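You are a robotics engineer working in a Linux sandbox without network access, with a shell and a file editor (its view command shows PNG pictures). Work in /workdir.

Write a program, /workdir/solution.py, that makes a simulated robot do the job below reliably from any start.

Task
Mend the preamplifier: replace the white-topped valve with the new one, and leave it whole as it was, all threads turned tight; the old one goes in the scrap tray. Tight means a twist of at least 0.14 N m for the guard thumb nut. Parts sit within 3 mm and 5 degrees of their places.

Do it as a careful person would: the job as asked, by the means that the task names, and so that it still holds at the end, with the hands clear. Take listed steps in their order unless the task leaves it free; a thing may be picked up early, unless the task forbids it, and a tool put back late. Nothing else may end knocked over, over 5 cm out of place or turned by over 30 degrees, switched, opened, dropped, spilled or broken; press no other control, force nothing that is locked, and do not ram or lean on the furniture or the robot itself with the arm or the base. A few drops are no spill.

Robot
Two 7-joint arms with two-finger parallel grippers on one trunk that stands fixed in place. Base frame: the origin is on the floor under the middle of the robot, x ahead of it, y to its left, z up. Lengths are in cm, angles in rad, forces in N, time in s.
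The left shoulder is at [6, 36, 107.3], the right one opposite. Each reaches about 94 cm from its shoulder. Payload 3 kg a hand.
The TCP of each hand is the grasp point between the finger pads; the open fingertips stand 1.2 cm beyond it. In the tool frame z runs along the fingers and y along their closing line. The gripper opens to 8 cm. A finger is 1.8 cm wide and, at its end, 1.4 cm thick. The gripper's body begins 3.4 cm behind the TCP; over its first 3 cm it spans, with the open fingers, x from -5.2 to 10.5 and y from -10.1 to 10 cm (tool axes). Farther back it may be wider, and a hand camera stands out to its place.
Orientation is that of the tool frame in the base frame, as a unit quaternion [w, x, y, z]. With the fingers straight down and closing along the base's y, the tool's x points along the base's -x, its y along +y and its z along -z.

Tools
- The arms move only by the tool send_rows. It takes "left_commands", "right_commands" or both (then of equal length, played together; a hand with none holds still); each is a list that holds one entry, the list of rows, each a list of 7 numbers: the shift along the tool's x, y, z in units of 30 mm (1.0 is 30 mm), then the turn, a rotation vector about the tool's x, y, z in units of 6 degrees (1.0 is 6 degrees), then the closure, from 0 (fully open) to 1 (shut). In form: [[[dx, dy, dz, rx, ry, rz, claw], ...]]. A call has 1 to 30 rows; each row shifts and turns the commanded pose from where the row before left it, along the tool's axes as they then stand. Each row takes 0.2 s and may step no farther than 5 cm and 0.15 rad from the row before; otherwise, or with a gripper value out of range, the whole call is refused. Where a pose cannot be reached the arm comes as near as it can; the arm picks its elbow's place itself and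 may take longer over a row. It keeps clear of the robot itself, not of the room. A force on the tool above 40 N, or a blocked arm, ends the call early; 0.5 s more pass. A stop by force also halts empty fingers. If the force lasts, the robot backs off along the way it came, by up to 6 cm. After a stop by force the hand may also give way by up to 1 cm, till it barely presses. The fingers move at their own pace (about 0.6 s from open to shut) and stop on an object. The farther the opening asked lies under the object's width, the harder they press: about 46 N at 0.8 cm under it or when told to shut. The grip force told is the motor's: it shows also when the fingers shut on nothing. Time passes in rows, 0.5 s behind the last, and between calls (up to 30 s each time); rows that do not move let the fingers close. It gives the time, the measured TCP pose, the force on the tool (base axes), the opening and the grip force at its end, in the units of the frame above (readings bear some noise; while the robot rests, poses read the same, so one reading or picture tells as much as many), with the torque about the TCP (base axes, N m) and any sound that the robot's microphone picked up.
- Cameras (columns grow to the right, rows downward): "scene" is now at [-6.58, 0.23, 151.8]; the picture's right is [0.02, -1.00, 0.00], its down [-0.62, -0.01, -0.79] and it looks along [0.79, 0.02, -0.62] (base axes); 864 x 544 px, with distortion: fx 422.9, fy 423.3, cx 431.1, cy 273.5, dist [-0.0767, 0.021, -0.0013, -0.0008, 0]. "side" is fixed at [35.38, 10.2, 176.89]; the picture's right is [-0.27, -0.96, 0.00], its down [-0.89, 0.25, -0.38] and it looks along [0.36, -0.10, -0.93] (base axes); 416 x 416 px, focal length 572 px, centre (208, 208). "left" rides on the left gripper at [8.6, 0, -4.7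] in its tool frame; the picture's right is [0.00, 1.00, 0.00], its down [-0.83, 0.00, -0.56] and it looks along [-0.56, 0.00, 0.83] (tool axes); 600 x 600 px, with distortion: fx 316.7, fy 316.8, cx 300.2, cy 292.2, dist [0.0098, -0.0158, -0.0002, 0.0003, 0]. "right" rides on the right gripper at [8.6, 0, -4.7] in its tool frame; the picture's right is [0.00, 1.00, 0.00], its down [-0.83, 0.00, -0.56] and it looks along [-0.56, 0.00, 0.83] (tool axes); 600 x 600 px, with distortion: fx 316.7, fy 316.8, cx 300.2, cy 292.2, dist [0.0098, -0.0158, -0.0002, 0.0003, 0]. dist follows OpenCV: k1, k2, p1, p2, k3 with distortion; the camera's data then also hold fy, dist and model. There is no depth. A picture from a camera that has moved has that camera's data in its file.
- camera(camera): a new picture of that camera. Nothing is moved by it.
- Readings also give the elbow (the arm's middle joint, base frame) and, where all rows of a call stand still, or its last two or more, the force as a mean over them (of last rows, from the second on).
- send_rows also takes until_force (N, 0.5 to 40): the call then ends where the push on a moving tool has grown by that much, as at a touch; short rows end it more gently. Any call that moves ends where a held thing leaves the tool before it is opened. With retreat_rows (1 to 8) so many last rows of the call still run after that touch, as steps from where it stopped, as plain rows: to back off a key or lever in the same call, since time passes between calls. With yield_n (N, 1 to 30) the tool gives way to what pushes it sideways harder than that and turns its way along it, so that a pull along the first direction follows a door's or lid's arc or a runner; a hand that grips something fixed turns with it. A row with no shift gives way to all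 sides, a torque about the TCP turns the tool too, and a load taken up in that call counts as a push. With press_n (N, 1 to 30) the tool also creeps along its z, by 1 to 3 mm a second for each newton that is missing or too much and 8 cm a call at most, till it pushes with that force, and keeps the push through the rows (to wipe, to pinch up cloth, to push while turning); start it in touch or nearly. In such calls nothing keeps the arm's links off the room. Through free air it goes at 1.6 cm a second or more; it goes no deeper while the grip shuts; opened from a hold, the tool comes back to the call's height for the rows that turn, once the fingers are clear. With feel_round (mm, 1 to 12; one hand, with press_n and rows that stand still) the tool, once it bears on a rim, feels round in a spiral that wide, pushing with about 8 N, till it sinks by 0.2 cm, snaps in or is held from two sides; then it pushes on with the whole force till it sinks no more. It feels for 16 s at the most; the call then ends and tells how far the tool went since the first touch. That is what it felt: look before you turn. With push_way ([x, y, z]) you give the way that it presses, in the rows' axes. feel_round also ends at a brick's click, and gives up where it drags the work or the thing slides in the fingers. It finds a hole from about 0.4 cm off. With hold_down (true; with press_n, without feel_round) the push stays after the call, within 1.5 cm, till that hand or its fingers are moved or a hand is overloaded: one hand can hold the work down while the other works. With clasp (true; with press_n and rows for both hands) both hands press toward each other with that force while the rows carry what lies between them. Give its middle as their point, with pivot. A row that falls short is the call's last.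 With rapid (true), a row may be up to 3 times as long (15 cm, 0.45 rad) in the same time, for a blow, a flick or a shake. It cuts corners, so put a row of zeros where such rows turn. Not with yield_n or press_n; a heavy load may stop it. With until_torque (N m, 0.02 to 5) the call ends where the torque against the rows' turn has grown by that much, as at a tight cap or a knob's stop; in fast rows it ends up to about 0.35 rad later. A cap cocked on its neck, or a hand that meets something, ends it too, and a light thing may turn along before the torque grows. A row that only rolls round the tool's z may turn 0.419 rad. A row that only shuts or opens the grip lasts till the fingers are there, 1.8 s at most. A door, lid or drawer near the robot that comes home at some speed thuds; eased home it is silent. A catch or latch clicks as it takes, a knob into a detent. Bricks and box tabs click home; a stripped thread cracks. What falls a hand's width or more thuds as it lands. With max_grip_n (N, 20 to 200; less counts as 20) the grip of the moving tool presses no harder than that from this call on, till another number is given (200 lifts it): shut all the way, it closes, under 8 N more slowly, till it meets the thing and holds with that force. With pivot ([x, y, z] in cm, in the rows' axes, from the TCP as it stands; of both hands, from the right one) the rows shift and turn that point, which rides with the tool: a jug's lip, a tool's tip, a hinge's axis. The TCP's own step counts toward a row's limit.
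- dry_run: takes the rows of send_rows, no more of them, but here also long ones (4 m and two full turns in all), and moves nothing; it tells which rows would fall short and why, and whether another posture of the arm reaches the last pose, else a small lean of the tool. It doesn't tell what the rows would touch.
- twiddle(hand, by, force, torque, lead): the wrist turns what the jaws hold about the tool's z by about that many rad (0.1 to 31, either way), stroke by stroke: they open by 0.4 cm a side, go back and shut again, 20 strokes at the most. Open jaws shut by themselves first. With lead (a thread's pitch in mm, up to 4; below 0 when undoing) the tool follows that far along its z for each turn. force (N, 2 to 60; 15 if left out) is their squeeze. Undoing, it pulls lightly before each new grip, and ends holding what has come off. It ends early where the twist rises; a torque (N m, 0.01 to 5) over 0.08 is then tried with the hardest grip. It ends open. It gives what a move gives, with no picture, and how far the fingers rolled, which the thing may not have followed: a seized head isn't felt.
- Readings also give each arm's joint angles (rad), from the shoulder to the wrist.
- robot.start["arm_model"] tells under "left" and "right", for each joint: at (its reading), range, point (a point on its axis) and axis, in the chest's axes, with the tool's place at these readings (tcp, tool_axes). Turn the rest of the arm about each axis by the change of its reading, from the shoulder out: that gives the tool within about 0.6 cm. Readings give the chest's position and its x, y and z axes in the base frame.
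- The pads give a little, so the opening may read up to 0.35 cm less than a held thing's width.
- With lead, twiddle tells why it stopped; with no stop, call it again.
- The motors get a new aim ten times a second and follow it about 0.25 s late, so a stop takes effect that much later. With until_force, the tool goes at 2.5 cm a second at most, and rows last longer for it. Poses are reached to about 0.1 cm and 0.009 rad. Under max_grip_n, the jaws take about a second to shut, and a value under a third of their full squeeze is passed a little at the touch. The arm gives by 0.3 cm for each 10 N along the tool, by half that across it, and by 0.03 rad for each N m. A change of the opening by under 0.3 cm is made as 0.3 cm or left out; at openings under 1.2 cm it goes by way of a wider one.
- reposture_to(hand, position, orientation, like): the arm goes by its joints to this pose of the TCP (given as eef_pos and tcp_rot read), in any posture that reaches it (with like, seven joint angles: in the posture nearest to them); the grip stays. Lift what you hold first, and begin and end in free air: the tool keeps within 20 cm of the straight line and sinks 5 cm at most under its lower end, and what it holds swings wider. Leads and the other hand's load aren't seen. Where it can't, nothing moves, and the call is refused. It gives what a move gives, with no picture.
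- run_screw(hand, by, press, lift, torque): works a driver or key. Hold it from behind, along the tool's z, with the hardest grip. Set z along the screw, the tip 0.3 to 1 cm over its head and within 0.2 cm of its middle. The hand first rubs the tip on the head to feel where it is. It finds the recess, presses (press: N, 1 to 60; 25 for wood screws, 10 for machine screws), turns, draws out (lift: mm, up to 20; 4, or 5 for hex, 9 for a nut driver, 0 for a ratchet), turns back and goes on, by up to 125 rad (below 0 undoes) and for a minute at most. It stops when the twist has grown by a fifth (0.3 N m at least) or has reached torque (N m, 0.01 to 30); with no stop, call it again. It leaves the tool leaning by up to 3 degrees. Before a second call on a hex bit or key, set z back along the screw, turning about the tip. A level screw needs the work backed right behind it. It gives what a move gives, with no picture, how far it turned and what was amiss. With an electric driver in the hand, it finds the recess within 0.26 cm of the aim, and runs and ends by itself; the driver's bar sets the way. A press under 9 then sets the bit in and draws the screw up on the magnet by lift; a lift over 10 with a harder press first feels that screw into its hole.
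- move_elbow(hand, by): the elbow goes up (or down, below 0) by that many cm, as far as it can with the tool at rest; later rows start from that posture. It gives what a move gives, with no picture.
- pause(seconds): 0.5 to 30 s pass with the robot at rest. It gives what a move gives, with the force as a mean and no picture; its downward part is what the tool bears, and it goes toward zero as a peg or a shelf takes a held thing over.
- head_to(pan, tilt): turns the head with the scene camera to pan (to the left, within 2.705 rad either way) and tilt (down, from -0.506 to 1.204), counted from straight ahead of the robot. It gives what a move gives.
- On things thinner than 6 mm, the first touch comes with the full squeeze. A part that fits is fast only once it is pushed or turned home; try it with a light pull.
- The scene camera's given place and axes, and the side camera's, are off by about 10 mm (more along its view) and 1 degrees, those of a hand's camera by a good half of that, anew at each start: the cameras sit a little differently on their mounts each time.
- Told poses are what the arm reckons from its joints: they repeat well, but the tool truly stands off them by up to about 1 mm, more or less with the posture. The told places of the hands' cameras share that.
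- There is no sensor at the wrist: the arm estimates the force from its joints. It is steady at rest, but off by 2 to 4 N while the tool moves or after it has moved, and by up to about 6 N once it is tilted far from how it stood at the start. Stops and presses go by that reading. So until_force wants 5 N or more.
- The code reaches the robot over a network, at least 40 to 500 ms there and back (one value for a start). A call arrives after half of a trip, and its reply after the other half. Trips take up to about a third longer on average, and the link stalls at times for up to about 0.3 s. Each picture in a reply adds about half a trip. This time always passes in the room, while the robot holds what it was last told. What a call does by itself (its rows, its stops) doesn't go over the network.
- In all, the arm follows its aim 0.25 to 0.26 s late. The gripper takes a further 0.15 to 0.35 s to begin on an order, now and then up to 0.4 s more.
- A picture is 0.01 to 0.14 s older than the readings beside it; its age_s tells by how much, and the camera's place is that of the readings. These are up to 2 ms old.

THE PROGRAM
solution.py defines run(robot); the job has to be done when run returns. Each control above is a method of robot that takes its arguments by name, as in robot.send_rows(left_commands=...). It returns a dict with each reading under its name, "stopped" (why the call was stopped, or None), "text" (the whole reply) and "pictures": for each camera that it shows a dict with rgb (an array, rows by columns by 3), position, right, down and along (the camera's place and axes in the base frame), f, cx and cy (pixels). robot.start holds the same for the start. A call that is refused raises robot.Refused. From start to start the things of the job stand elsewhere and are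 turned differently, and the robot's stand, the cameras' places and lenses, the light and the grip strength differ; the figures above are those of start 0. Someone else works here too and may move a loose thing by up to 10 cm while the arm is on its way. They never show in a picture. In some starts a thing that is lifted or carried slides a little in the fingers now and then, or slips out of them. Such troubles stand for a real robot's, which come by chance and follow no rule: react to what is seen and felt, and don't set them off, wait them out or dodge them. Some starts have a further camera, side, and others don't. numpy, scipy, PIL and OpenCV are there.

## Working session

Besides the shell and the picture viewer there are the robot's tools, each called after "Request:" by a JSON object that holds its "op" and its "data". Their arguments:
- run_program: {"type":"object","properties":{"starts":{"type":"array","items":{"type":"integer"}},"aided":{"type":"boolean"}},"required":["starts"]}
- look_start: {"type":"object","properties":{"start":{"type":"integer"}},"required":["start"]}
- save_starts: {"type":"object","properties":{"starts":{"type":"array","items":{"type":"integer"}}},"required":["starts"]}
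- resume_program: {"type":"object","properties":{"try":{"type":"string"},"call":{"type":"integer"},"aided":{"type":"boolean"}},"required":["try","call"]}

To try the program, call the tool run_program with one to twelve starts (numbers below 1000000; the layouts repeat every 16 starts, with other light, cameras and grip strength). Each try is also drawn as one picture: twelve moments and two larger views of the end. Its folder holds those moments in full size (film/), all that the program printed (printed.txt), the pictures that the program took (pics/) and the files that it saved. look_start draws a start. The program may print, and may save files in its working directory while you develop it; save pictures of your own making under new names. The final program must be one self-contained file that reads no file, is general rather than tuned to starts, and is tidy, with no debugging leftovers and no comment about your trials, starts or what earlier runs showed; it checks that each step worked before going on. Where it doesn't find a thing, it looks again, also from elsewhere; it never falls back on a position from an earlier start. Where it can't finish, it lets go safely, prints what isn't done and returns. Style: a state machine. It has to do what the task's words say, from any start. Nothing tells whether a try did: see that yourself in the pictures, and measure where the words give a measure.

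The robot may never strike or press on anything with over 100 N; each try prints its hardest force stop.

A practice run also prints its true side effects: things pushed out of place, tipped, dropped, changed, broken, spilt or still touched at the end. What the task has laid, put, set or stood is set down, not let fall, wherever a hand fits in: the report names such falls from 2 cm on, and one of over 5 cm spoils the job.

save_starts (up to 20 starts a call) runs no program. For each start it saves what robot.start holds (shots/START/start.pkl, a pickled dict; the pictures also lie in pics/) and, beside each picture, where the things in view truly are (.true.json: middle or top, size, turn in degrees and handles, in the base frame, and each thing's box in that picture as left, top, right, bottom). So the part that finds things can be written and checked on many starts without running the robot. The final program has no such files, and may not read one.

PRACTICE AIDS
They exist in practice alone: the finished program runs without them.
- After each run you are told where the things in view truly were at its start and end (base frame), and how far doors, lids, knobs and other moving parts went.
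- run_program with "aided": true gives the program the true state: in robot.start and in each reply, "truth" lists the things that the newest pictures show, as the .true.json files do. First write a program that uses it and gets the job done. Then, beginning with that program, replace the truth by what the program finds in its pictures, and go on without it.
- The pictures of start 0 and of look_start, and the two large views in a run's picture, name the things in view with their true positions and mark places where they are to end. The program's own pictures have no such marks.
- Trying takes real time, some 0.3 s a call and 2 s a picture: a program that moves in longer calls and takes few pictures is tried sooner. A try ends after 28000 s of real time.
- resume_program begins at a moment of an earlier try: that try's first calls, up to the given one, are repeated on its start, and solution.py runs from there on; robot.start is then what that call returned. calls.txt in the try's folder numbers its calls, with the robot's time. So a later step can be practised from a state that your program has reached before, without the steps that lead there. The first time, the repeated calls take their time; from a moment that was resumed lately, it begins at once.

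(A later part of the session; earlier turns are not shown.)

```bash
cd /workdir && cat src/50_skills.py
```

```text
# ---------------------------------------------------------------- looking, taking and putting


class Grip(NamedTuple):
    """A way to hold a part: the hand's pose in the part's frame, and the width between the fingers.

    The fingers come down `slack` wider than that, and off that pose by `askew` where room is scarce.
    """
    pose: np.ndarray
    width: float
    cost: float = 0.0
    slack: float = 1.8
    askew: np.ndarray = np.eye(4)

    @property
    def opening(self):
        return self.width + self.slack

    @property
    def approach(self):
        return self.pose @ self.askew


class Socket(NamedTuple):
    """How a part goes home: the depth that it sinks, and points of it that have so much play on the way."""
    depth: float
    play: float
    keys: tuple = ((0, 0, 0),)


class Replan(Trouble):
    """Things have changed, and the step has to be thought out anew."""


def from_above(height, width, yaws=range(0, 360, 15), cost=0.0):
    return [Grip(shift(z=height) @ turn(EZ, yaw) @ DOWN, width, cost) for yaw in yaws]


def all_round(T, step=15):
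    return [T @ turn(EZ, yaw) for yaw in range(0, 360, step)]


class Worker:
    """The two arms at the bench, with what they can do to any part."""

    def __init__(self, robot, parts):
        readings = dict(robot.start)
        self.arms = [Arm(robot, name, readings) for name in ("left", "right")]
        self.room = Room(self.arms, parts)
        self.grips, self.way_out = {}, None

    def other(self, arm):
        return self.arms[1 - self.arms.index(arm)]

    def nearest_arm(self, p):
        return min(self.arms, key=lambda arm: np.linalg.norm(arm.shoulder - p))

    def riders(self, part):
        return [rider for rider in self.room.parts if rider.parent is part]

    # ------------------------------------------------------------ moving about

    def travel(self, arm, goal, alone=True):
        """Takes the hand to a pose through free air; with `alone`, the other hand makes room first."""
        if alone and apart(self.other(arm).pose, self.other(arm).home)[0] > 3:
            self.go_home(self.other(arm))
        poses = self.room.route(arm, goal)
        if poses is None and apart(arm.pose, arm.home)[0] > 3 and goal is not arm.home:
            self.go_home(arm)
            poses = self.room.route(arm, goal)
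        if poses is None:
            raise Trouble(f"the {arm.name} arm has no free way")
        arm.follow(poses)
        far, angle = apart(arm.pose, goal)
        if far > 1.0 or angle > 3:
            raise Trouble(f"the {arm.name} arm fell short by {far:.1f} cm and {angle:.0f} degrees")

    def go_home(self, arm):
        self.travel(arm, arm.home, alone=False)
        if not self.room.load(arm) and np.abs(arm.reading("joint angles") - arm.home_joints).max() > 0.5:
            x, y, z, w = Rotation.from_matrix(arm.home[:3, :3]).as_quat()
            arm.call("reposture_to", hand=arm.name, position=arm.home[:3, 3].tolist(), orientation=[w, x, y, z],
                     like=arm.home_joints.tolist())

    def back_out(self):
        """Leaves a tight place by the way the hand came in."""
        if self.way_out:
            (arm, place), self.way_out = self.way_out, None
            arm.move(pose(place, arm.pose[:3, :3]), cm=1.0)

    # ------------------------------------------------------------ looking

    def look(self, arm):
        """Takes a picture; it also shows how the hand's load sits in the fingers."""
        view = arm.picture()
        view.masks.append(self.other(arm).body)
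        self.check_hold(arm, view)
        view.masks += [part.body for part in self.room.parts if part.parent in self.arms]
        view.sort_colours(self.room.wood, self.room.bodies())
        return view

    def gaze(self, arm, target, yaw, far=24.0, tilt=0.0, roll=0.0):
        """Looks at a point with the hand at about that yaw and tilt. Gives the view, or None if no pose will do."""
        outward, poses, costs = turn(EZ, heading(target - arm.shoulder)), [], []
        for more, farther, aside in itertools.product((0, 12, 24, 36), (0, 4, 9), (0, -20, 20)):
            lean = outward @ turn(EY, -tilt - more) @ turn(EX, roll) @ inv(outward)
            poses.append(pose(target) @ lean @ turn(EZ, yaw + aside) @ DOWN @ pose(-carry(MOUNT, (0, 0, far + farther))))
            costs.append(more / 40 + farther / 15 + abs(aside) / 40)
        load = self.room.load(arm)
        rating = self.room.ease(arm, poses, arm.gap, 0, [self.other(arm)]) - costs
        clear = self.room.clearance(arm, np.array(poses), arm.gap, load and (load.kind.shapes, load.local), [self.other(arm)])
        rating[clear.min(0) < 1.5] = -np.inf
        if rating.max() == -np.inf:
            return None
        self.travel(arm, poses[rating.argmax()])
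        return self.look(arm)

    def measure(self, views, part, spread=0.4, riders=(), rise=0.0):
        """Fits a standing part to the views. Gives its pose and how much of its outline the views bear out.

        `rise` allows for the camera's height being off, which would throw a close view out sideways.
        """
        group = [part, *riders]
        move, support = fit(views, [member.body for member in group], pose(part.middle),
                            (spread, spread, rise, 0, 0, 0 if part.kind.round else 8 * spread), self.room.bodies(group))
        return raised(move @ part.pose, -move[2, 3]), support

    def confirm(self, views, part, wanted=False):
        """Whether a part is still where it was; None if the views can't tell."""
        riders = self.riders(part)
        alike = resemblance(views, part.kind, part.pose, self.room.bodies([part, *riders]), [rider.body for rider in riders])
        if alike is None and not wanted:
            return None
        T, support = self.measure(views, part, riders=riders)
        if support * max(0.8 if alike is None else alike, 0.25) ** 0.5 > 0.28:
            part.pose = T
            return True
        return None if not wanted and alike > 0.35 else False

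    def seek(self, views, part, radius=None, least=0.45):
        """Searches the views for a part, within `radius` of where it was or all over the bench."""
        places, riders = self.room.places(0.5), self.riders(part)
        if part.dropped:
            places = np.vstack([places, self.room.ledges([part])])
        if radius:
            places = places[np.linalg.norm((places - part.middle)[:, :2], axis=1) < radius]
        T, rating = search(views, part.kind, places, self.room.bodies([part, *riders]),
                           [(rider.kind.shapes, rider.local) for rider in riders])
        part.lost = rating < least
        if not part.lost:
            part.pose = T @ part.kind.nearest_likeness(T, part.local)
        return not part.lost

    def review(self, arm, wanted=None, view=None):
        """Brings all that a picture shows close by up to date."""
        view, moved = view or self.look(arm), []
        for part in self.room.parts:
            near = part.parent is None and part.known and np.linalg.norm(part.middle - view.eye[:3, 3]) < 35
            if near or part is wanted:
                before = part.middle
                if self.confirm([view], part, part is wanted) is False:
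                    self.seek([view], part, 14)
                if part.lost or np.linalg.norm(part.middle - before) > 1.0:
                    moved.append(part.name)
        if moved:
            raise Replan(f"not where it was: the {', the '.join(moved)}")
        return view

    def take_stock(self, centre, views=()):
        """Looks the bench over till every loose part is accounted for, or all the ways to look are used up."""
        loose, views = [part for part in self.room.parts if part.parent is None], list(views)
        for yaw, least in ((0, 0.45), (50, 0.42), (-50, 0.36)):
            for dy in (22, -22) if yaw or not views else ():
                lost = [part.middle for part in loose if part.lost and part.placed]
                target = centre + (0, dy, 0) if not (yaw and lost) else lost[0] * (1, 1, 0) + (0, dy / 4, self.room.height)
                arm = self.nearest_arm(target + (0, dy / 2, 0))
                views.append(self.gaze(arm, target, yaw * arm.side, 32, 10))
            views = [view for view in views if view]
            for part in loose:
                if views and not part.lost and self.confirm(views, part) is False:
                    part.lost = True
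            for part in loose:
                if views and part.lost and not (part.placed and self.seek(views, part, 18, least)):
                    self.seek(views, part, None, least)
            if not any(part.lost for part in loose):
                break

    def look_below(self, part, seats):
        """Looks closely where a part fell: it may have gone into one of the seats (a part, and a pose on that)."""
        spot, arm = part.middle, self.nearest_arm(part.middle)
        seats = [(base, local) for base, local in seats if np.linalg.norm((carry(base.pose, local[:3, 3]) - spot)[:2]) < 3]
        target = carry(seats[0][0].pose @ seats[0][1], part.kind.middle) if seats else spot
        views = list(filter(None, [self.gaze(arm, target, yaw * arm.side, 21) for yaw in (0, -70)]))
        for base, local in seats if views else ():
            T = base.pose @ local
            move, support = fit(views, [(part.kind.shapes, T)], T, (0.1, 0.1, 0.2, 0, 0, 0), self.room.bodies())
            if support > 0.42 and np.linalg.norm(move[:3, 3]) < 0.45:
                part.attach(base, T @ part.kind.nearest_likeness(T, part.pose))
                break
        return views

    def need(self, *parts):
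        missing = [part.base.name for part in parts if not part.known]
        if missing:
            raise Trouble(f"not to be found: the {', the '.join(missing)}")

    def drop(self, part):
        """Notes that a part has fallen, to somewhere below where it was."""
        T = part.kind.rests[0]
        part.attach(None, pose((part.middle - carry(T, part.kind.middle)) * (1, 1, 0) + self.room.height * EZ) @ T)
        part.lost = part.dropped = True

    def check_hold(self, arm, view=None):
        """Makes sure that the hand still has its load and, with a view, measures how that sits in the fingers."""
        part = self.room.load(arm)
        if part is None:
            return
        if arm.gap < self.grips[part].width - 0.7:
            self.drop(part)
            raise Replan(f"the {part.name} slipped out of the fingers")
        if view is not None:
            move, support = fit([view], [part.body], arm.pose, (0.25, 0, 0.25, 0, 3, 0), self.room.bodies())
            self.hold_fit(arm, part, move, support)

    def hold_fit(self, arm, part, move, support):
        pass

    # ------------------------------------------------------------ taking

    def rate(self, arm, part, poses, grips, lift, joint_room=0.45):
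        """How easily the arm gets at the part with each grip (rows), were it at each of the poses (columns)."""
        rating = np.full((len(grips), len(poses)), -np.inf)
        for opening in {grip.opening for grip in grips}:
            rows = [k for k, grip in enumerate(grips) if grip.opening == opening]
            hands = np.concatenate([np.array(poses) @ grips[k].approach for k in rows])
            rating[rows] = self.room.ease(arm, hands, opening, lift, [part, self.other(arm)], joint_room).reshape(len(rows), -1)
        return rating

    def choose(self, part, grips, goals=(), arms=None, lifts=(4, 4), joint_room=0.45):
        """The best arm and grip to take a part with, such that it can be put at one of the goals; or None."""
        self.need(part)
        best = -np.inf, None
        for arm in arms or self.arms:
            taking = self.rate(arm, part, [part.pose], grips, lifts[0], joint_room)[:, 0]
            usable = [grip for grip, rating in zip(grips, taking) if rating > -np.inf]
            taking = taking[taking > -np.inf]
            putting = self.rate(arm, part, goals, usable, lifts[1]).max(1) if len(goals) else taking
            for grip, a, b in zip(usable, taking, putting):
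                effort = grip.cost + 0.002 * sum(apart(arm.pose, part.pose @ grip.pose)) + 0.1 * self.arms.index(arm)
                best = max(best, (min(a, b) + 0.3 * max(a, b) - effort, (arm, grip)), key=lambda option: option[0])
        return best[1]

    def reach_for(self, arm, part, grip, lift=4):
        """Brings the open fingers round a part."""
        arm.jaws(grip.opening)
        self.travel(arm, raised(part.pose @ grip.approach, lift))
        view = self.review(arm, part.base)
        if part.parent:
            T, support = self.measure([view], part, 0.15)
            if support > 0.25:
                part.pose = T
        arm.settle(raised(part.pose @ grip.approach, lift))
        self.way_out = arm, arm.pose[:3, 3]
        arm.creep(part.pose @ grip.approach)
        views = [self.look(arm)] + ([view] if grip.slack > 1 else [])
        T, support = self.measure(views, part, 0.12 if grip.slack > 1 else 0.3, rise=0.1)
        if support < 0.2:
            raise Trouble(f"the {part.name} is not between the fingers")
        part.pose = T
        if grip.slack > 1:
            arm.settle(part.pose @ grip.pose)

    def close_on(self, arm, part, grip):
        """Shuts the fingers, which square the part up between them."""
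        arm.jaws(0)
        if abs(arm.gap - grip.width) > 0.45:
            gap = arm.gap
            arm.jaws(grip.opening)
            raise Trouble(f"the fingers shut to {gap:.1f} cm, which is not the {part.name}")
        off = inv(arm.pose) @ part.pose @ grip.pose
        part.attach(arm, arm.pose @ twist(np.r_[off[:3, 3] * (1, 0, 1), rotvec(off) * EY]) @ inv(grip.pose))
        self.grips[part] = grip

    def lift(self, arm, height):
        """Draws the load straight up, gently at first."""
        start, self.way_out = arm.pose, (arm, arm.pose[:3, 3] + height * EZ)
        arm.move(raised(start, min(height, 2.4)), cm=0.3)
        self.way_out = None
        if height > 2.4:
            arm.move(raised(start, height), cm=1.0)
        self.look(arm)

    def take(self, part, grips, goals=(), arms=None, lifts=(4, 4)):
        """Gets a part into a hand, unless it is there. Gives the arm, or None if no grip will do."""
        if part.parent in self.arms:
            return part.parent
        choice = self.choose(part, grips, goals, arms, lifts)
        if choice is None:
            return None
        arm, grip = choice
        self.reach_for(arm, part, grip, min(lifts[0], 5))
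        self.close_on(arm, part, grip)
        self.lift(arm, lifts[0])
        return arm

    # ------------------------------------------------------------ putting

    def best_goal(self, part, goals, lift, costs=0.0, joint_room=0.45):
        arm, hands = part.parent, np.array(goals) @ inv(part.local)
        turning = np.array([apart(arm.pose, hand)[1] for hand in hands])
        rating = self.room.ease(arm, hands, self.grips[part].opening, lift, [self.other(arm)], joint_room) - costs - 0.002 * turning
        return goals[rating.argmax()] if rating.max() > -np.inf else None

    def let_go(self, part, parent, T, lift):
        arm = part.parent
        arm.jaws(self.grips[part].opening)
        part.attach(parent, T)
        self.way_out = arm, arm.pose[:3, 3] + lift * EZ
        self.back_out()

    def park(self, part, keep_from=(), merit=None):
        """Sets a held part down on a free place of the bench.

        `keep_from` lists points with the room that they need, and `merit` rates poses for what is to come.
        """
        arm = part.parent
        rest = min(part.kind.rests, key=lambda rest: abs(rest[2, 2] - part.pose[2, 2]))
        facing = heading((part.pose @ inv(rest))[:3, 0])
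        places = self.room.places(2.0, 2.5)
        places = places[np.linalg.norm(places - arm.shoulder, axis=1) < 88]
        goals = np.concatenate([pose(places) @ turn(EZ, facing + yaw) @ rest for yaw in range(-135, 181, 45)])
        free = gaps([(part.kind.shapes, np.eye(4))], goals, self.room.obstacles(arm, self.arms))[0]
        corners = goals[:, None, :3, :3] @ skin(part.kind.shapes, 20)[..., None]
        inset = self.room.inset(corners[..., 0] + goals[:, None, :3, 3]).min(1)
        costs = (0.015 * np.linalg.norm(goals[:, :3, 3] - part.middle, axis=1) - np.minimum(free, 4) / 2 - np.minimum(inset, 4.5) / 3
                 + sum(np.maximum(0, room - np.linalg.norm((goals[:, :3, 3] - p)[:, :2], axis=1)) / 3 for p, room in keep_from))
        order = [k for k in np.argsort(costs) if free[k] > 1.0 and inset[k] > 0.8]
        for first in range(0, len(order), 300):
            some = order[first:first + 300]
            goal = self.best_goal(part, goals[some], 4, costs[some] - (merit(goals[some]) if merit else 0))
            if goal is not None:
                break
        else:
            raise Trouble(f"there is no room to set the {part.name} down")
        self.travel(arm, raised(goal @ inv(part.local), 4))
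        view = self.review(arm)
        under = np.vstack([part.kind.border(goal), carry(goal, part.kind.skin) * (1, 1, 0) + self.room.height * EZ])
        under = under[view.shows(under, self.room.bodies())]
        if len(under) > 10 and view.read(view.tints["wood"], under).mean() < 0.8:
            raise Trouble(f"the place for the {part.name} is not free")
        self.way_out = arm, arm.pose[:3, 3]
        arm.creep(raised(goal @ inv(part.local), 0.7))
        self.set_down(part, goal)
        self.let_go(part, None, pose((part.pose[:3, 3] - goal[:3, 3]) * (1, 1, 0)) @ goal, 4)

    def set_down(self, part, goal):
        arm = part.parent
        for _ in range(3):
            touched = arm.feel(raised(goal @ inv(part.local), -0.6), 0.15)
            self.check_hold(arm)
            if not touched or part.pose[2, 3] - goal[2, 3] < 0.3:
                return
        raise Trouble(f"the {part.name} does not come down to its place")

    def feel_in(self, part, base, local, socket):
        """Lowers a held part into its place on `base`; where it lands on the rim, it tries again close by."""
        self.need(base)
        arm = part.parent
        above = raised(base.pose @ local @ inv(part.local), socket.depth + 2.0)
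        stands = pose(np.outer((-6, -4, -2, 0), above[:3, 2] * (1, 1, 0))) @ above
        free = self.room.clearance(arm, stands, arm.gap, spare=[self.other(arm)])[0]
        self.travel(arm, stands[np.minimum(free, 1.5).argmax()])
        view = self.review(arm, base)
        T, support = self.measure([view], base, 0.1)
        if support > 0.3:
            base.pose = T
        goal, keys = base.pose @ local, np.array(socket.keys, float)
        arm.settle(raised(goal @ inv(part.local), socket.depth + 2.0), 0.5)
        self.way_out = arm, arm.pose[:3, 3]
        spread = np.array([0.12, 0.12, 0, 0, 0, 0.04 / max(np.abs(keys).max(), 1.0) * (len(keys) > 1)])
        guesses = goal @ twist(np.vstack([np.zeros(6), np.random.default_rng(0).normal(0, 1.7, (1500, 6)) * spread]))
        spots = (guesses[:, None, :2, :3] @ keys[..., None])[..., 0] + guesses[:, None, :2, 3]
        belief = 1 / (1 + ((spots - spots[0]) ** 2).sum(2).mean(1) / 0.2 ** 2)
        fits = np.linalg.norm(spots[:, None] - spots, axis=3).max(2) < socket.play
        guess, height = goal, socket.depth + 0.4
        for _ in range(40):
            arm.settle(raised(guess @ inv(part.local), height), 0.06)
            arm.feel(raised(arm.pose, -height - 0.5))
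            self.check_hold(arm)
            height = part.pose[2, 3] - goal[2, 3]
            self.probe(part, goal, height)
            if height < 0.3:
                return goal
            belief[np.linalg.norm(spots - carry(part.pose, keys)[:, :2], axis=2).max(1) < socket.play] *= 0.15
            arm.move(raised(arm.pose, 0.35))
            guess, height = guesses[(fits @ belief).argmax()], height + 0.35
        raise Trouble(f"the {part.name} does not go into its place")

    def snap_home(self, part, forces):
        """Pushes a held part straight down till its push fit takes."""
        arm = part.parent
        for force in forces:
            arm.play([arm.pose] * 8, press_n=force)
            if "snap" in arm.readings["text"]:
                return
        raise Trouble(f"the {part.name} does not snap home")

    def drag(self, part, spot):
        """Presses on a spot of a hemmed-in part with shut fingers and draws it to where there is more room."""
        arm = self.nearest_arm(spot)
        things, moves = self.room.obstacles(arm, [part, *self.arms]), pose(circle((0, 0, 0), 3.5, 1.0)[0])
        free = [gaps([(part.kind.shapes, np.eye(4))], pose(u * moves[:, :3, 3]) @ part.pose, things)[0] for u in (0, 0.4, 0.7, 1)]
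        inset = self.room.inset(carry(part.pose, part.kind.skin) + moves[:, None, :3, 3]).min(1)
        gain = KDTree(things).query(spot + moves[:, :3, 3])[0] + np.minimum(inset, 3) / 3
        leans = [np.eye(4)] + [turn(EZ, way) @ turn(EY, 18) @ turn(EZ, -way) for way in range(0, 360, 45)]
        hands = np.array([pose(spot) @ lean @ turn(EZ, yaw) @ DOWN @ shift(z=-1.2) for lean in leans for yaw in range(0, 360, 30)])
        ease = lambda poses: self.room.ease(arm, poses, 0.0, 3, [part, self.other(arm)]) - 10 * (1 + poses[:, 2, 2])
        usable = (np.min(free, 0) > np.minimum(free[0], 0.4) - 0.15) & (inset > 1)
        for move in moves[usable][np.argsort(-gain[usable])]:
            rating = np.minimum(ease(hands), ease(move @ hands))
            if rating.max() > -np.inf:
                break
        else:
            raise Trouble(f"the {part.name} can't be reached")
        hand = inv(part.pose) @ hands[rating.argmax()]
        arm.jaws(0)
        self.travel(arm, raised(part.pose @ hand, 3))
        self.review(arm, part)
        arm.settle(raised(part.pose @ hand, 3))
        self.way_out = arm, arm.pose[:3, 3]
        arm.creep(raised(part.pose @ hand, 0.8))
        arm.feel(raised(part.pose @ hand, -0.5))
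        arm.play(path(arm.pose, move @ arm.pose, cm=0.25)[0], press_n=7, push_way=(-arm.pose[2, :3]).tolist())
        part.pose, self.way_out = move @ part.pose, (arm, arm.pose[:3, 3] + 4 * EZ)
        self.back_out()
        arm.jaws(5)
        self.seek([self.look(arm)], part, 8)

    def probe(self, part, goal, height):
        pass
```

```bash
cd /workdir && cat src/60_job.py
```

```text
# ---------------------------------------------------------------- the job


def crosswise(z, pitch, roll=0.0, yaw=0.0, aside=0.0, short=0.2, flip=0, cost=0.0, slack=0.8):
    """A grip from above across a lying valve, z along it.

    The hand leans to the pins by `pitch`; unless it is flipped round, its camera is on the dome's side.
    """
    T = frame((0, 0, z), EZ, -EY, EX) @ turn(EX, roll) @ turn(EY, pitch) @ turn(EZ, flip) @ shift(z=-short)
    return Grip(T, 3.0 if z < 4.3 else 2.75, cost, slack, turn(EZ, yaw) @ shift(y=aside))


NUT_GRIPS = from_above(1.6, 2.05)
PLATE_GRIPS = from_above(1.35, 4.36, (90, 270))
SHIELD_GRIPS = from_above(8.0, 3.85) + from_above(6.5, 3.85, cost=0.1)
VALVE_GRIPS = from_above(6.1, 2.75, range(0, 360, 10))
VALVE_BY_TOP = from_above(6.1, 2.75, [180])[0]
VALVE_BY_BASE = Grip(frame((-0.5, 0, 2.4), -EZ, EY, EX), 3.08, 1.0)
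VALVE_CROSSWISE = [crosswise(z, pitch, flip=flip, cost=cost + 0.1 * abs(z - 5.9) + 0.3 * (slack < 1), slack=slack)
                   for z in (5.3, 5.9, 6.7) for slack in (1.8, 0.8)
                   for pitch, flip, cost in ((-12, 0, 0.0), (0, 0, 0.1), (-46, 180, 0.4))]

ON_STUD = Socket(0.6, 0.08)
OVER_STUDS = Socket(2.1, 0.08, ((0, -STUD_Y, 0), (0, STUD_Y, 0)))
OVER_VALVE = Socket(8.4, 0.1)
INTO_SOCKET = Socket(1.4, 0.09, ((-0.4, 0, 0), (0.4, 0, 0)))
INTO_HOLDER = Socket(1.4, 0.11)
THREAD, PITCH_MM, TIGHT = 0.5, 0.8, 0.22


class State(Enum):
    SURVEY = "find the parts"
    STAND_VALVE = "stand the new valve in the holder"
    UNDO_NUTS = "undo the thumb nuts"
    LIFT_PLATE = "take off the guard plate"
    LIFT_SHIELD = "take off the shield"
    SCRAP_VALVE = "put the old valve in the scrap tray"
    FIT_VALVE = "fit the new valve"
    FIT_SHIELD = "put the shield back"
    FIT_PLATE = "put the guard plate back"
    TIGHTEN_NUTS = "tighten the thumb nuts"
    INSPECT = "check the work"
    DONE = "done"


class Job(Worker):
    """The state machine. Each state's method does what is still missing of its step and names the next state."""

    def __init__(self, robot):
        self.amp, self.tray, self.holder = Part("preamplifier", AMP), Part("scrap tray", TRAY), Part("holder", HOLDER)
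        self.new, self.old = Part("new valve", VALVE), Part("old valve", VALVE, self.amp, shift(z=4.6))
        self.shield = Part("shield", SHIELD, self.amp, shift(z=CHASSIS_TOP))
        self.plate = Part("guard plate", PLATE, self.amp, shift(z=13.42))
        self.nuts = [Part(f"{name} nut", NUT, self.amp, shift(0, y, 14.4)) for name, y in (("left", STUD_Y), ("right", -STUD_Y))]
        self.fast, self.refused = set(), robot.Refused
        super().__init__(robot, [self.amp, self.tray, self.holder, self.new, self.old, self.shield, self.plate, *self.nuts])

    def run(self, state=State.SURVEY):
        visits, trouble = Counter(), None
        while state is not State.DONE:
            visits[state] += 1
            if visits[state] > 12:
                break
            try:
                if trouble:
                    self.recover(state, trouble)
                state, trouble = getattr(self, state.name.lower())(), None
            except (Trouble, self.refused) as error:
                print(f"Trying to {state.value}: {error}")
                trouble = error
        self.finish(state)

    def seats(self, part):
        """Where a part may come to sit when it falls straight down."""
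        if part in self.nuts:
            return [(self.amp, raised(part.seat, THREAD))] if self.plate.parent is self.amp else []
        if part.kind is VALVE:
            taken = [valve.parent for valve in (self.old, self.new)]
            return [seat for seat in ((self.amp, self.old.seat), (self.holder, IN_HOLDER)) if seat[0] not in taken]
        return [(self.amp, part.seat)]

    def recover(self, state, trouble):
        """Gets the hands free and finds out where things are now."""
        for arm in self.arms:
            with suppress(Replan):
                self.check_hold(arm)
            if not self.room.load(arm) and arm.claw == 1:
                arm.jaws(max(arm.gap + 1.8, 3.9))
        self.back_out()
        views = [view for part in self.room.parts if part.lost and part.dropped for view in self.look_below(part, self.seats(part))]
        self.holder.kind = FULL_HOLDER if self.riders(self.holder) else HOLDER
        if state is not State.SURVEY and (not isinstance(trouble, Replan) or any(part.lost for part in self.room.parts)):
            self.take_stock(self.amp.pose[:3, 3], views)

    def finish(self, state):
        """Sets down whatever is held, clears the hands and tells what is left to do."""
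        for arm in self.arms:
            for step in (self.put_away, self.put_away, self.lower_load, self.go_home):
                with suppress(Trouble, self.refused):
                    self.back_out()
                    step(arm)
        left = [step.value for step in itertools.dropwhile(lambda step: step is not state, State)][:-1]
        print("Not done: " + "; ".join(left) if left else "The preamplifier is mended.")

    def put_away(self, arm):
        part = self.room.load(arm)
        for base, local in self.seats(part)[::-1] if part and part.kind is VALVE else ():
            goals = all_round(base.pose @ local, 15 if base is self.holder else 360)
            goal = self.best_goal(part, goals, 4) if self.grips[part] is not VALVE_BY_BASE else None
            if goal is not None:
                return self.let_go(part, base, self.feel_in(part, base, inv(base.pose) @ goal, INTO_HOLDER), 5)
        if part:
            self.set_aside(part)

    def lower_load(self, arm):
        part = self.room.load(arm)
        if part and self.room.inset(part.middle) > 2 and arm.feel(raised(arm.pose, self.room.height - arm.pose[2, 3]), 0.4):
            self.let_go(part, None, None, 6)

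    # ------------------------------------------------------------ finding the parts

    def pair(self, arm, T):
        views = []
        for y in (-2.5, 2.5):
            self.travel(arm, T @ shift(y=y))
            views.append(arm.picture())
        return views

    def find_amp(self):
        """Finds the bench and the preamplifier on it, roughly. Gives the arm that saw it and its pictures."""
        for arm, y in zip(self.arms * 2, (18, -12, 42, -40)):
            pair = self.pair(arm, pose((50, y, 120)) @ turn(EY, -15) @ DOWN)
            with suppress(Trouble):
                self.room.chart([pair], pair)
                if self.seek(pair, self.amp):
                    return arm, pair
        raise Trouble("the preamplifier is not in sight")

    def calibrate(self, views, spread):
        """Learns from views all round the preamplifier how their camera sits on the hand, and where that truly is."""
        camera = views[0].camera
        for _ in range(3):
            bodies = [part.body for part in (self.amp, *self.riders(self.amp))]
            move, support = fit(views, bodies, self.amp.pose, (0.6, 0.6, spread, 0, 0, 1.5), camera=camera)
            self.amp.pose = move @ self.amp.pose
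            if support > 0.48:
                return
            camera.fix = np.eye(4)
        raise Trouble("the views of the preamplifier do not agree")

    def survey(self):
        for part in self.room.parts:
            part.lost = part.parent is None
        first, pair = self.find_amp()
        pairs, rounds, heights = [pair], [], []
        for arm in (first, self.other(first)):
            pairs.append(self.pair(arm, pose(self.amp.pose[:3, 3] + (-9, 27 * arm.side, 29)) @ turn(EY, -10) @ DOWN))
            views = [view for pair in pairs for view in pair if view.camera is arm.camera]
            for yaw, tilt, roll, far in ((0, 25, 0, 23), (70, 0, 0, 18), (0, 0, -20, 23), (-70, 0, 0, 18), (-130, 0, 0, 23)):
                views.append(self.gaze(arm, carry(self.amp.pose, (1, 0, 9)), yaw * arm.side, far, tilt, roll * arm.side))
            rounds.append([view for view in views if view])
            self.calibrate(rounds[-1], 0.6)
            heights.append(self.amp.pose[2, 3])
        self.amp.local[2, 3] = np.mean(heights)
        for views in rounds[::-1]:
            self.calibrate(views, 0)
        views = rounds[0] + rounds[1]
        self.room.chart(pairs, views, np.mean(heights))
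        self.take_stock(self.amp.pose[:3, 3], [pair[0] for pair in pairs[1:]] + views[5:9:2])
        self.need(*self.room.parts)
        self.room.chart(pairs, views, np.mean(heights))
        return State.STAND_VALVE

    # ------------------------------------------------------------ the valves

    def set_aside(self, part):
        self.park(part, [(self.tray.middle, 15), (self.holder.middle, 9)])

    def hand_over(self, valve, grip):
        """Passes a valve from one hand to the other: one holds its top and the other its base."""
        giver, taker = valve.parent, self.other(valve.parent)
        upper = taker if grip is VALVE_BY_TOP else giver
        valve.pose = giver.pose @ inv(self.grips[valve].pose) if grip is VALVE_BY_TOP else valve.pose
        if grip is VALVE_BY_BASE:
            valve.local = valve.local @ turn(EZ, heading(inv(valve.local)[:3, 0]))
        places = lattice(np.arange(-16, 5, 4), np.arange(-28, 13, 4), (12, 18, 24)) + self.amp.pose[:3, 3]
        meetings = np.concatenate([pose(places) @ turn(EY, -lean) @ turn(EX, -tilt * upper.side) @ turn(EZ, 90 * upper.side)
                                   for lean in (0, 25) for tilt in (35, 50)])
        inset = self.room.inset(meetings[:, :3, 3])
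        rating = np.clip(inset, -2, 3) / 4 - (meetings[:, 2, 3] - self.room.height) / 25
        rating[gaps([(VALVE.shapes, np.eye(4))], meetings, self.room.obstacles(giver, self.arms))[0] < 3] = -np.inf
        for arm, T, gap in ((giver, inv(valve.local) @ shift(z=-6), grip.opening), (giver, inv(valve.local), giver.gap),
                            (taker, grip.pose @ shift(z=-7), grip.opening), (taker, grip.pose, grip.opening)):
            usable = rating > -np.inf
            if usable.any():
                rating[usable] += self.room.ease(arm, meetings[usable] @ T, gap, 0, [valve, *self.arms]) / 2
        if rating.max() == -np.inf:
            raise Trouble("the hands can't meet")
        self.travel(giver, meetings[rating.argmax()] @ inv(valve.local))
        taker.jaws(grip.opening)
        self.travel(taker, valve.pose @ grip.pose @ shift(z=-7), alone=False)
        self.look(giver)
        taker.settle(valve.pose @ grip.pose @ shift(z=-7))
        self.way_out = taker, taker.pose[:3, 3]
        taker.creep(valve.pose @ grip.pose)
        opening = self.grips[valve].opening
        self.close_on(taker, valve, grip)
        giver.jaws(opening)
        self.way_out = giver, carry(giver.pose, (0, 0, -6))
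        self.back_out()
        self.look(taker)

    def into_holder(self, goals):
        self.holder.kind = HOLDER
        goal = self.best_goal(self.new, goals, 4)
        if goal is None:
            self.set_aside(self.new)
            raise Replan("the holder can't be reached with that grip")
        goal = self.feel_in(self.new, self.holder, inv(self.holder.pose) @ goal, INTO_HOLDER)
        self.let_go(self.new, self.holder, goal, 5)
        self.holder.kind = FULL_HOLDER

    def any_grips(self, arm, valve):
        """Searches for the crosswise grips that keep farthest from what lies round a valve."""
        dice, grips = np.random.default_rng(0), []
        low, high = np.array([(1.6, -45, -20, -7, -0.4, 0.1), (6.9, 55, 20, 7, 0.4, 0.85)])
        for flip in (0, 180):
            tried = dice.uniform(low, high, (700, 6))
            for scatter in (0.1, 0.04, 0.02, 0.0):
                costs = np.abs(tried - (4.5, 0, 0, 0, 0, 0.2)) @ (0.02, 0.003, 0.01, 0.03, 0.6, 0.6)
                found = [crosswise(*row, flip, cost) for row, cost in zip(tried, costs)]
                hands = valve.pose @ np.array([grip.approach for grip in found])
                hand, fingers = np.minimum(*[self.room.clearance(arm, raised(hands, up), 3.7, spare=[valve, *self.arms]) for up in (0, 3)])
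                merit = np.minimum(np.minimum(hand - 0.4, fingers), 0.4) + 0.05 * np.minimum(hand, 2.5) - 0.1 * costs
                best = np.argsort(-merit + (arm.reach(hands, 3)[0] < 0.15))[:15]
                tried = np.clip(np.repeat(tried[best], 15, 0) + dice.normal(0, scatter, (225, 6)) * (high - low), low, high)
            grips += [found[k] for k in best]
        return grips

    def lay_handier(self, valve, ways):
        """Picks up an awkwardly lying valve anyhow and lays it down to suit one of the ways (an arm and its grips)."""
        arms = sorted(self.arms, key=lambda arm: np.linalg.norm(arm.shoulder - valve.middle))
        self.need(valve)
        if not any(self.take(valve, self.any_grips(arm, valve), arms=[arm], lifts=(3, 0)) for arm in arms):
            return self.drag(valve, carry(valve.pose, (0, 0, 2.4)) + 1.53 * EZ)
        self.park(valve, [(self.holder.middle, 9)], lambda goals: -np.abs(goals[:, 1, 2]) / 2 + np.max(
            [self.rate(arm, valve, goals, [grip], 4)[0] - grip.cost for arm, grips in ways for grip in grips], 0))

    def stand_valve(self):
        valve, seats = self.new, all_round(self.holder.pose @ IN_HOLDER)
        if valve.parent in (self.holder, self.amp):
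            return State.UNDO_NUTS
        self.need(valve, self.holder)
        placer = self.nearest_arm(self.holder.middle)
        fitting = self.rate(placer, valve, seats, VALVE_CROSSWISE, 4).max(1) > -np.inf
        ways = [(placer, list(itertools.compress(VALVE_CROSSWISE, fitting))), (self.other(placer), [VALVE_BY_BASE])]
        if valve.parent and not any(self.grips[valve] is grip for grip in (*VALVE_CROSSWISE, VALVE_BY_BASE, VALVE_BY_TOP)):
            self.lay_handier(valve, ways)
        if not any(self.take(valve, grips, seats if arm is placer else (), [arm]) for arm, grips in ways):
            self.lay_handier(valve, ways)
            return State.STAND_VALVE
        if self.grips[valve] is VALVE_BY_BASE:
            self.hand_over(valve, VALVE_BY_TOP)
        self.into_holder(all_round(self.holder.pose @ IN_HOLDER))
        return State.UNDO_NUTS

    def scrap_valve(self):
        valve, taker = self.old, self.nearest_arm(self.tray.middle)
        if valve.parent is self.tray or valve.lost:
            if self.tray_is_filled():
                valve.attach(self.tray)
                self.room.parts[:] = [part for part in self.room.parts if part is not valve]
                return State.FIT_VALVE
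            self.drop(valve)
            self.room.parts[:] = dict.fromkeys([*self.room.parts, valve])
            raise Trouble("the old valve is not in the tray")
        self.need(self.tray)
        if not (self.take(valve, VALVE_GRIPS, arms=[self.other(taker)], lifts=(5, 0)) if valve.parent
                else self.take(valve, [VALVE_BY_BASE])):
            raise Trouble("no grip suits the old valve")
        if self.grips[valve] is not VALVE_BY_BASE:
            self.hand_over(valve, VALVE_BY_BASE)
        arm, goal = valve.parent, self.place_in_tray(valve)
        if goal is None:
            raise Trouble("the tray can't be reached")
        local = inv(self.tray.pose) @ goal
        self.travel(arm, raised(goal @ inv(valve.local), 5))
        self.review(arm, self.tray)
        arm.settle(raised(self.tray.pose @ local @ inv(valve.local), 5))
        self.way_out = arm, arm.pose[:3, 3]
        arm.creep(self.tray.pose @ local @ inv(valve.local))
        self.let_go(valve, self.tray, None, 8)
        self.room.parts.remove(valve)
        return State.SCRAP_VALVE

    def place_in_tray(self, valve):
        """The lowest pose within the tray's walls at which the fingers can open over its rim."""
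        low, high = np.array([(-1.3, -0.9, 2.9, -30, -10, -30), (1.3, 0.9, 5.2, 30, 25, 30)])
        rows = np.vstack([[(0, 0, z, 0, dip, 0) for z in (3.0, 3.3, 3.6) for dip in (4, 12)],
                          np.random.default_rng(0).uniform(low, high, (2500, 6))])
        places = np.array([shift(x, y, z) @ turn(EZ, yaw) @ turn(EY, 90 + dip) @ turn(EZ, roll) @ shift(z=-4.1)
                           for x, y, z, yaw, dip, roll in rows])
        P = places[:, :3, :3] @ VALVE.skin.T + places[:, :3, 3:]
        inside = (np.abs(P[:, :2]).max(2) < TRAY_INSIDE[:2] - 0.35).all(1) & (P[:, 2].min(1) > TRAY_INSIDE[2] + 0.5)
        costs = (np.abs(rows - (0, 0, 0, 0, 12, 0)) @ (0.1, 0.3, 2.0, 0.01, 0.03, 0.01))[inside]
        goals = np.concatenate([self.tray.pose @ turn(EZ, yaw) @ places[inside] for yaw in (0, 180)])
        return self.best_goal(valve, goals, 4, np.tile(costs, 2))

    def tray_is_filled(self):
        """Whether something covers a good part of the tray's red floor."""
        arm = self.nearest_arm(self.tray.middle)
        for yaw in (0, 50 * arm.side):
            view = self.gaze(arm, self.tray.middle, yaw, 20)
            if view:
                self.review(arm, self.tray, view)
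                floor = carry(self.tray.pose, lattice(np.linspace(-5, 5, 21), np.linspace(-2.5, 2.5, 11), [2.0]))
                if view.read(view.tints["red"], floor[view.shows(floor)]).mean() < 0.87:
                    return True
        return False

    def find_stripe(self, arm):
        """Looks round the valve in the holder till two views agree on its stripe, and turns its model's -x side to that."""
        valve, yaws, sightings = self.new, [yaw * arm.side for yaw in (0, 75, -75, -135, 130, 35, -40)], []
        for _ in range(12):
            view = yaws and self.gaze(arm, carry(valve.pose, (0, 0, 3)), yaws.pop(0), 17)
            if not view:
                continue
            T, support = self.measure([self.review(arm, self.holder, view)], valve, 0.1)
            if support > 0.25:
                valve.pose = T
            angle, square = stripe(view, valve.pose, self.room.bodies([valve]))
            if angle is None:
                continue
            angle, yaw = angle + heading(valve.pose[:3, 0]) - 180, heading(-arm.pose[:3, 0])
            agreeing = [(a, s) for a, s, y in sightings if abs(wrap(a - angle)) < 14 and abs(wrap(y - yaw)) > 12]
            if agreeing:
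                weights = np.array([(s - 0.4) ** 3 for _, s in [(angle, square), *agreeing]])
                angle += weights @ [0, *(wrap(a - angle) for a, _ in agreeing)] / weights.sum()
                valve.pose = valve.pose @ turn(EZ, angle - heading(valve.pose[:3, 0]))
                return True
            sightings.append((angle, square, yaw))
            yaws[:0] = [angle] if abs(wrap(angle - yaw)) > 20 else [yaw - 22 * np.sign(wrap(yaw - angle) or 1)]
        return False

    def fit_valve(self):
        valve, seat = self.new, self.old.seat
        if valve in self.fast:
            return State.FIT_SHIELD
        if valve.parent is self.amp and not self.take(valve, VALVE_GRIPS):
            raise Trouble("the loose valve can't be reached")
        if valve.parent in self.arms:
            self.into_holder(all_round(self.holder.pose @ IN_HOLDER))
        if valve.parent is not self.holder:
            return State.STAND_VALVE
        found = self.find_stripe(self.nearest_arm(valve.middle))
        if not (found and self.take(valve, VALVE_GRIPS, [self.amp.pose @ seat])):
            goals = [valve.pose @ turn(EZ, yaw) for yaw in (-135, -90, 90, 135, 180)]
            if not self.take(valve, VALVE_GRIPS, goals):
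                raise Trouble("no grip suits the valve in the holder")
            self.into_holder(goals)
            return State.FIT_VALVE
        self.holder.kind = HOLDER
        goal = self.feel_in(valve, self.amp, seat, INTO_SOCKET)
        self.snap_home(valve, (27, 30))
        self.fast.add(valve)
        self.let_go(valve, self.amp, goal, 5)
        return State.FIT_SHIELD

    # ------------------------------------------------------------ the guard

    def is_aside(self, part):
        return part.parent is None and part.known and part.pose[2, 3] < self.room.height + 0.3

    def reach_for_nut(self, nut):
        choice = self.choose(nut, NUT_GRIPS, joint_room=1.5)
        if choice is None:
            raise Trouble(f"the {nut.name} can't be reached")
        self.reach_for(choice[0], nut, choice[1])
        return choice

    def undo_nuts(self):
        for nut in self.nuts:
            if nut.parent is self.amp:
                arm, grip = self.reach_for_nut(nut)
                if not any("come off" in arm.twiddle(by=-12.5, force=20, torque=0.5, lead=-PITCH_MM)["text"] for _ in range(6)):
                    raise Trouble(f"the {nut.name} does not come off")
                nut.pose = arm.pose @ inv(grip.pose)
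                self.close_on(arm, nut, grip)
                self.lift(arm, 3)
            self.take_off(nut, NUT_GRIPS, 3)
        return State.LIFT_PLATE

    def take_off(self, part, grips, lift):
        if not self.is_aside(part):
            if not self.take(part, grips, lifts=(lift, 0)):
                raise Trouble(f"the {part.name} can't be reached")
            self.set_aside(part)

    def lift_plate(self):
        self.take_off(self.plate, PLATE_GRIPS, 4)
        return State.LIFT_SHIELD

    def lift_shield(self):
        self.take_off(self.shield, SHIELD_GRIPS, 10)
        return State.SCRAP_VALVE

    def put_back(self, part, grips, seats, socket, joint_room=0.45):
        """Fetches a part and lowers it onto the first of the lists of seats that can be reached. It stays in the hand."""
        for locals_ in seats:
            goals = [self.amp.pose @ local for local in locals_]
            if self.take(part, grips, goals, lifts=(4, socket.depth + 2)):
                goal = self.best_goal(part, goals, socket.depth + 2, 0.0, joint_room)
                if goal is not None:
                    return self.feel_in(part, self.amp, inv(self.amp.pose) @ goal, socket)
        raise Trouble(f"no grip suits the {part.name}")

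    def fit_shield(self):
        shield = self.shield
        if shield not in self.fast:
            if shield.parent is self.amp:
                self.take(shield, SHIELD_GRIPS, lifts=(10, 0))
            goal = self.put_back(shield, SHIELD_GRIPS, ([shield.seat], all_round(shield.seat, 45)), OVER_VALVE)
            self.snap_home(shield, (18, 27, 30))
            self.fast.add(shield)
            self.let_go(shield, self.amp, goal, 4.5)
        return State.FIT_PLATE

    def fit_plate(self):
        plate = self.plate
        if plate.parent is not self.amp:
            goal = self.put_back(plate, PLATE_GRIPS, ([plate.seat], all_round(plate.seat, 180)), OVER_STUDS)
            self.let_go(plate, self.amp, goal, 4)
        return State.TIGHTEN_NUTS

    def proves_tight(self, arm):
        """Turns the nut between the fingers slowly with the hardest grip; a tight one resists almost at once."""
        arm.jaws(0)
        stopped = arm.play(path(arm.pose, arm.pose @ turn(EZ, 22), degrees=0.8)[0], until_torque=TIGHT)
        arm.jaws(NUT_GRIPS[0].opening)
        return bool(stopped) and "torque" in stopped

    def tighten_nuts(self):
        for nut in self.nuts[::-1]:
            if nut in self.fast:
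                continue
            if nut.parent is self.amp:
                arm = self.reach_for_nut(nut)[0]
            else:
                self.put_back(nut, NUT_GRIPS, [all_round(raised(nut.seat, THREAD), 30)], ON_STUD, 1.5)
                arm = nut.parent
            nut.attach(self.amp, self.amp.pose @ nut.seat)
            for done in range(6):
                reply = arm.twiddle(by=12.5 if done < 3 else 6, force=35, torque=TIGHT, lead=PITCH_MM)
                if (reply["stopped"] or done > 2) and self.proves_tight(arm):
                    break
            else:
                raise Trouble(f"the {nut.name} does not come tight")
            self.fast.add(nut)
            self.back_out()
        return State.INSPECT

    def inspect(self):
        """Looks at the finished guard from two sides: each of its parts has to sit as low as it did."""
        arm = self.nearest_arm(self.amp.middle)
        views = list(filter(None, [self.gaze(arm, carry(self.amp.pose, (0, 0, 13)), yaw, 17, 20) for yaw in (-25, 25)]))
        for view in views[-1:]:
            self.review(arm, self.amp, view)
        for part in (self.plate, *self.nuts) if views else ():
            move, support = fit(views, [part.body], part.pose, (0.1, 0.1, 0.3, 0, 0, 0), self.room.bodies([part]))
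            self.seen(part, move, support)
            if support < 0.3 or move[2, 3] > 0.35:
                self.fast.discard(part)
                print(f"The {part.name} does not look seated.")
                return State.TIGHTEN_NUTS
        return State.DONE

    def seen(self, part, move, support):
        pass


def run(robot):
    Job(robot).run()
```

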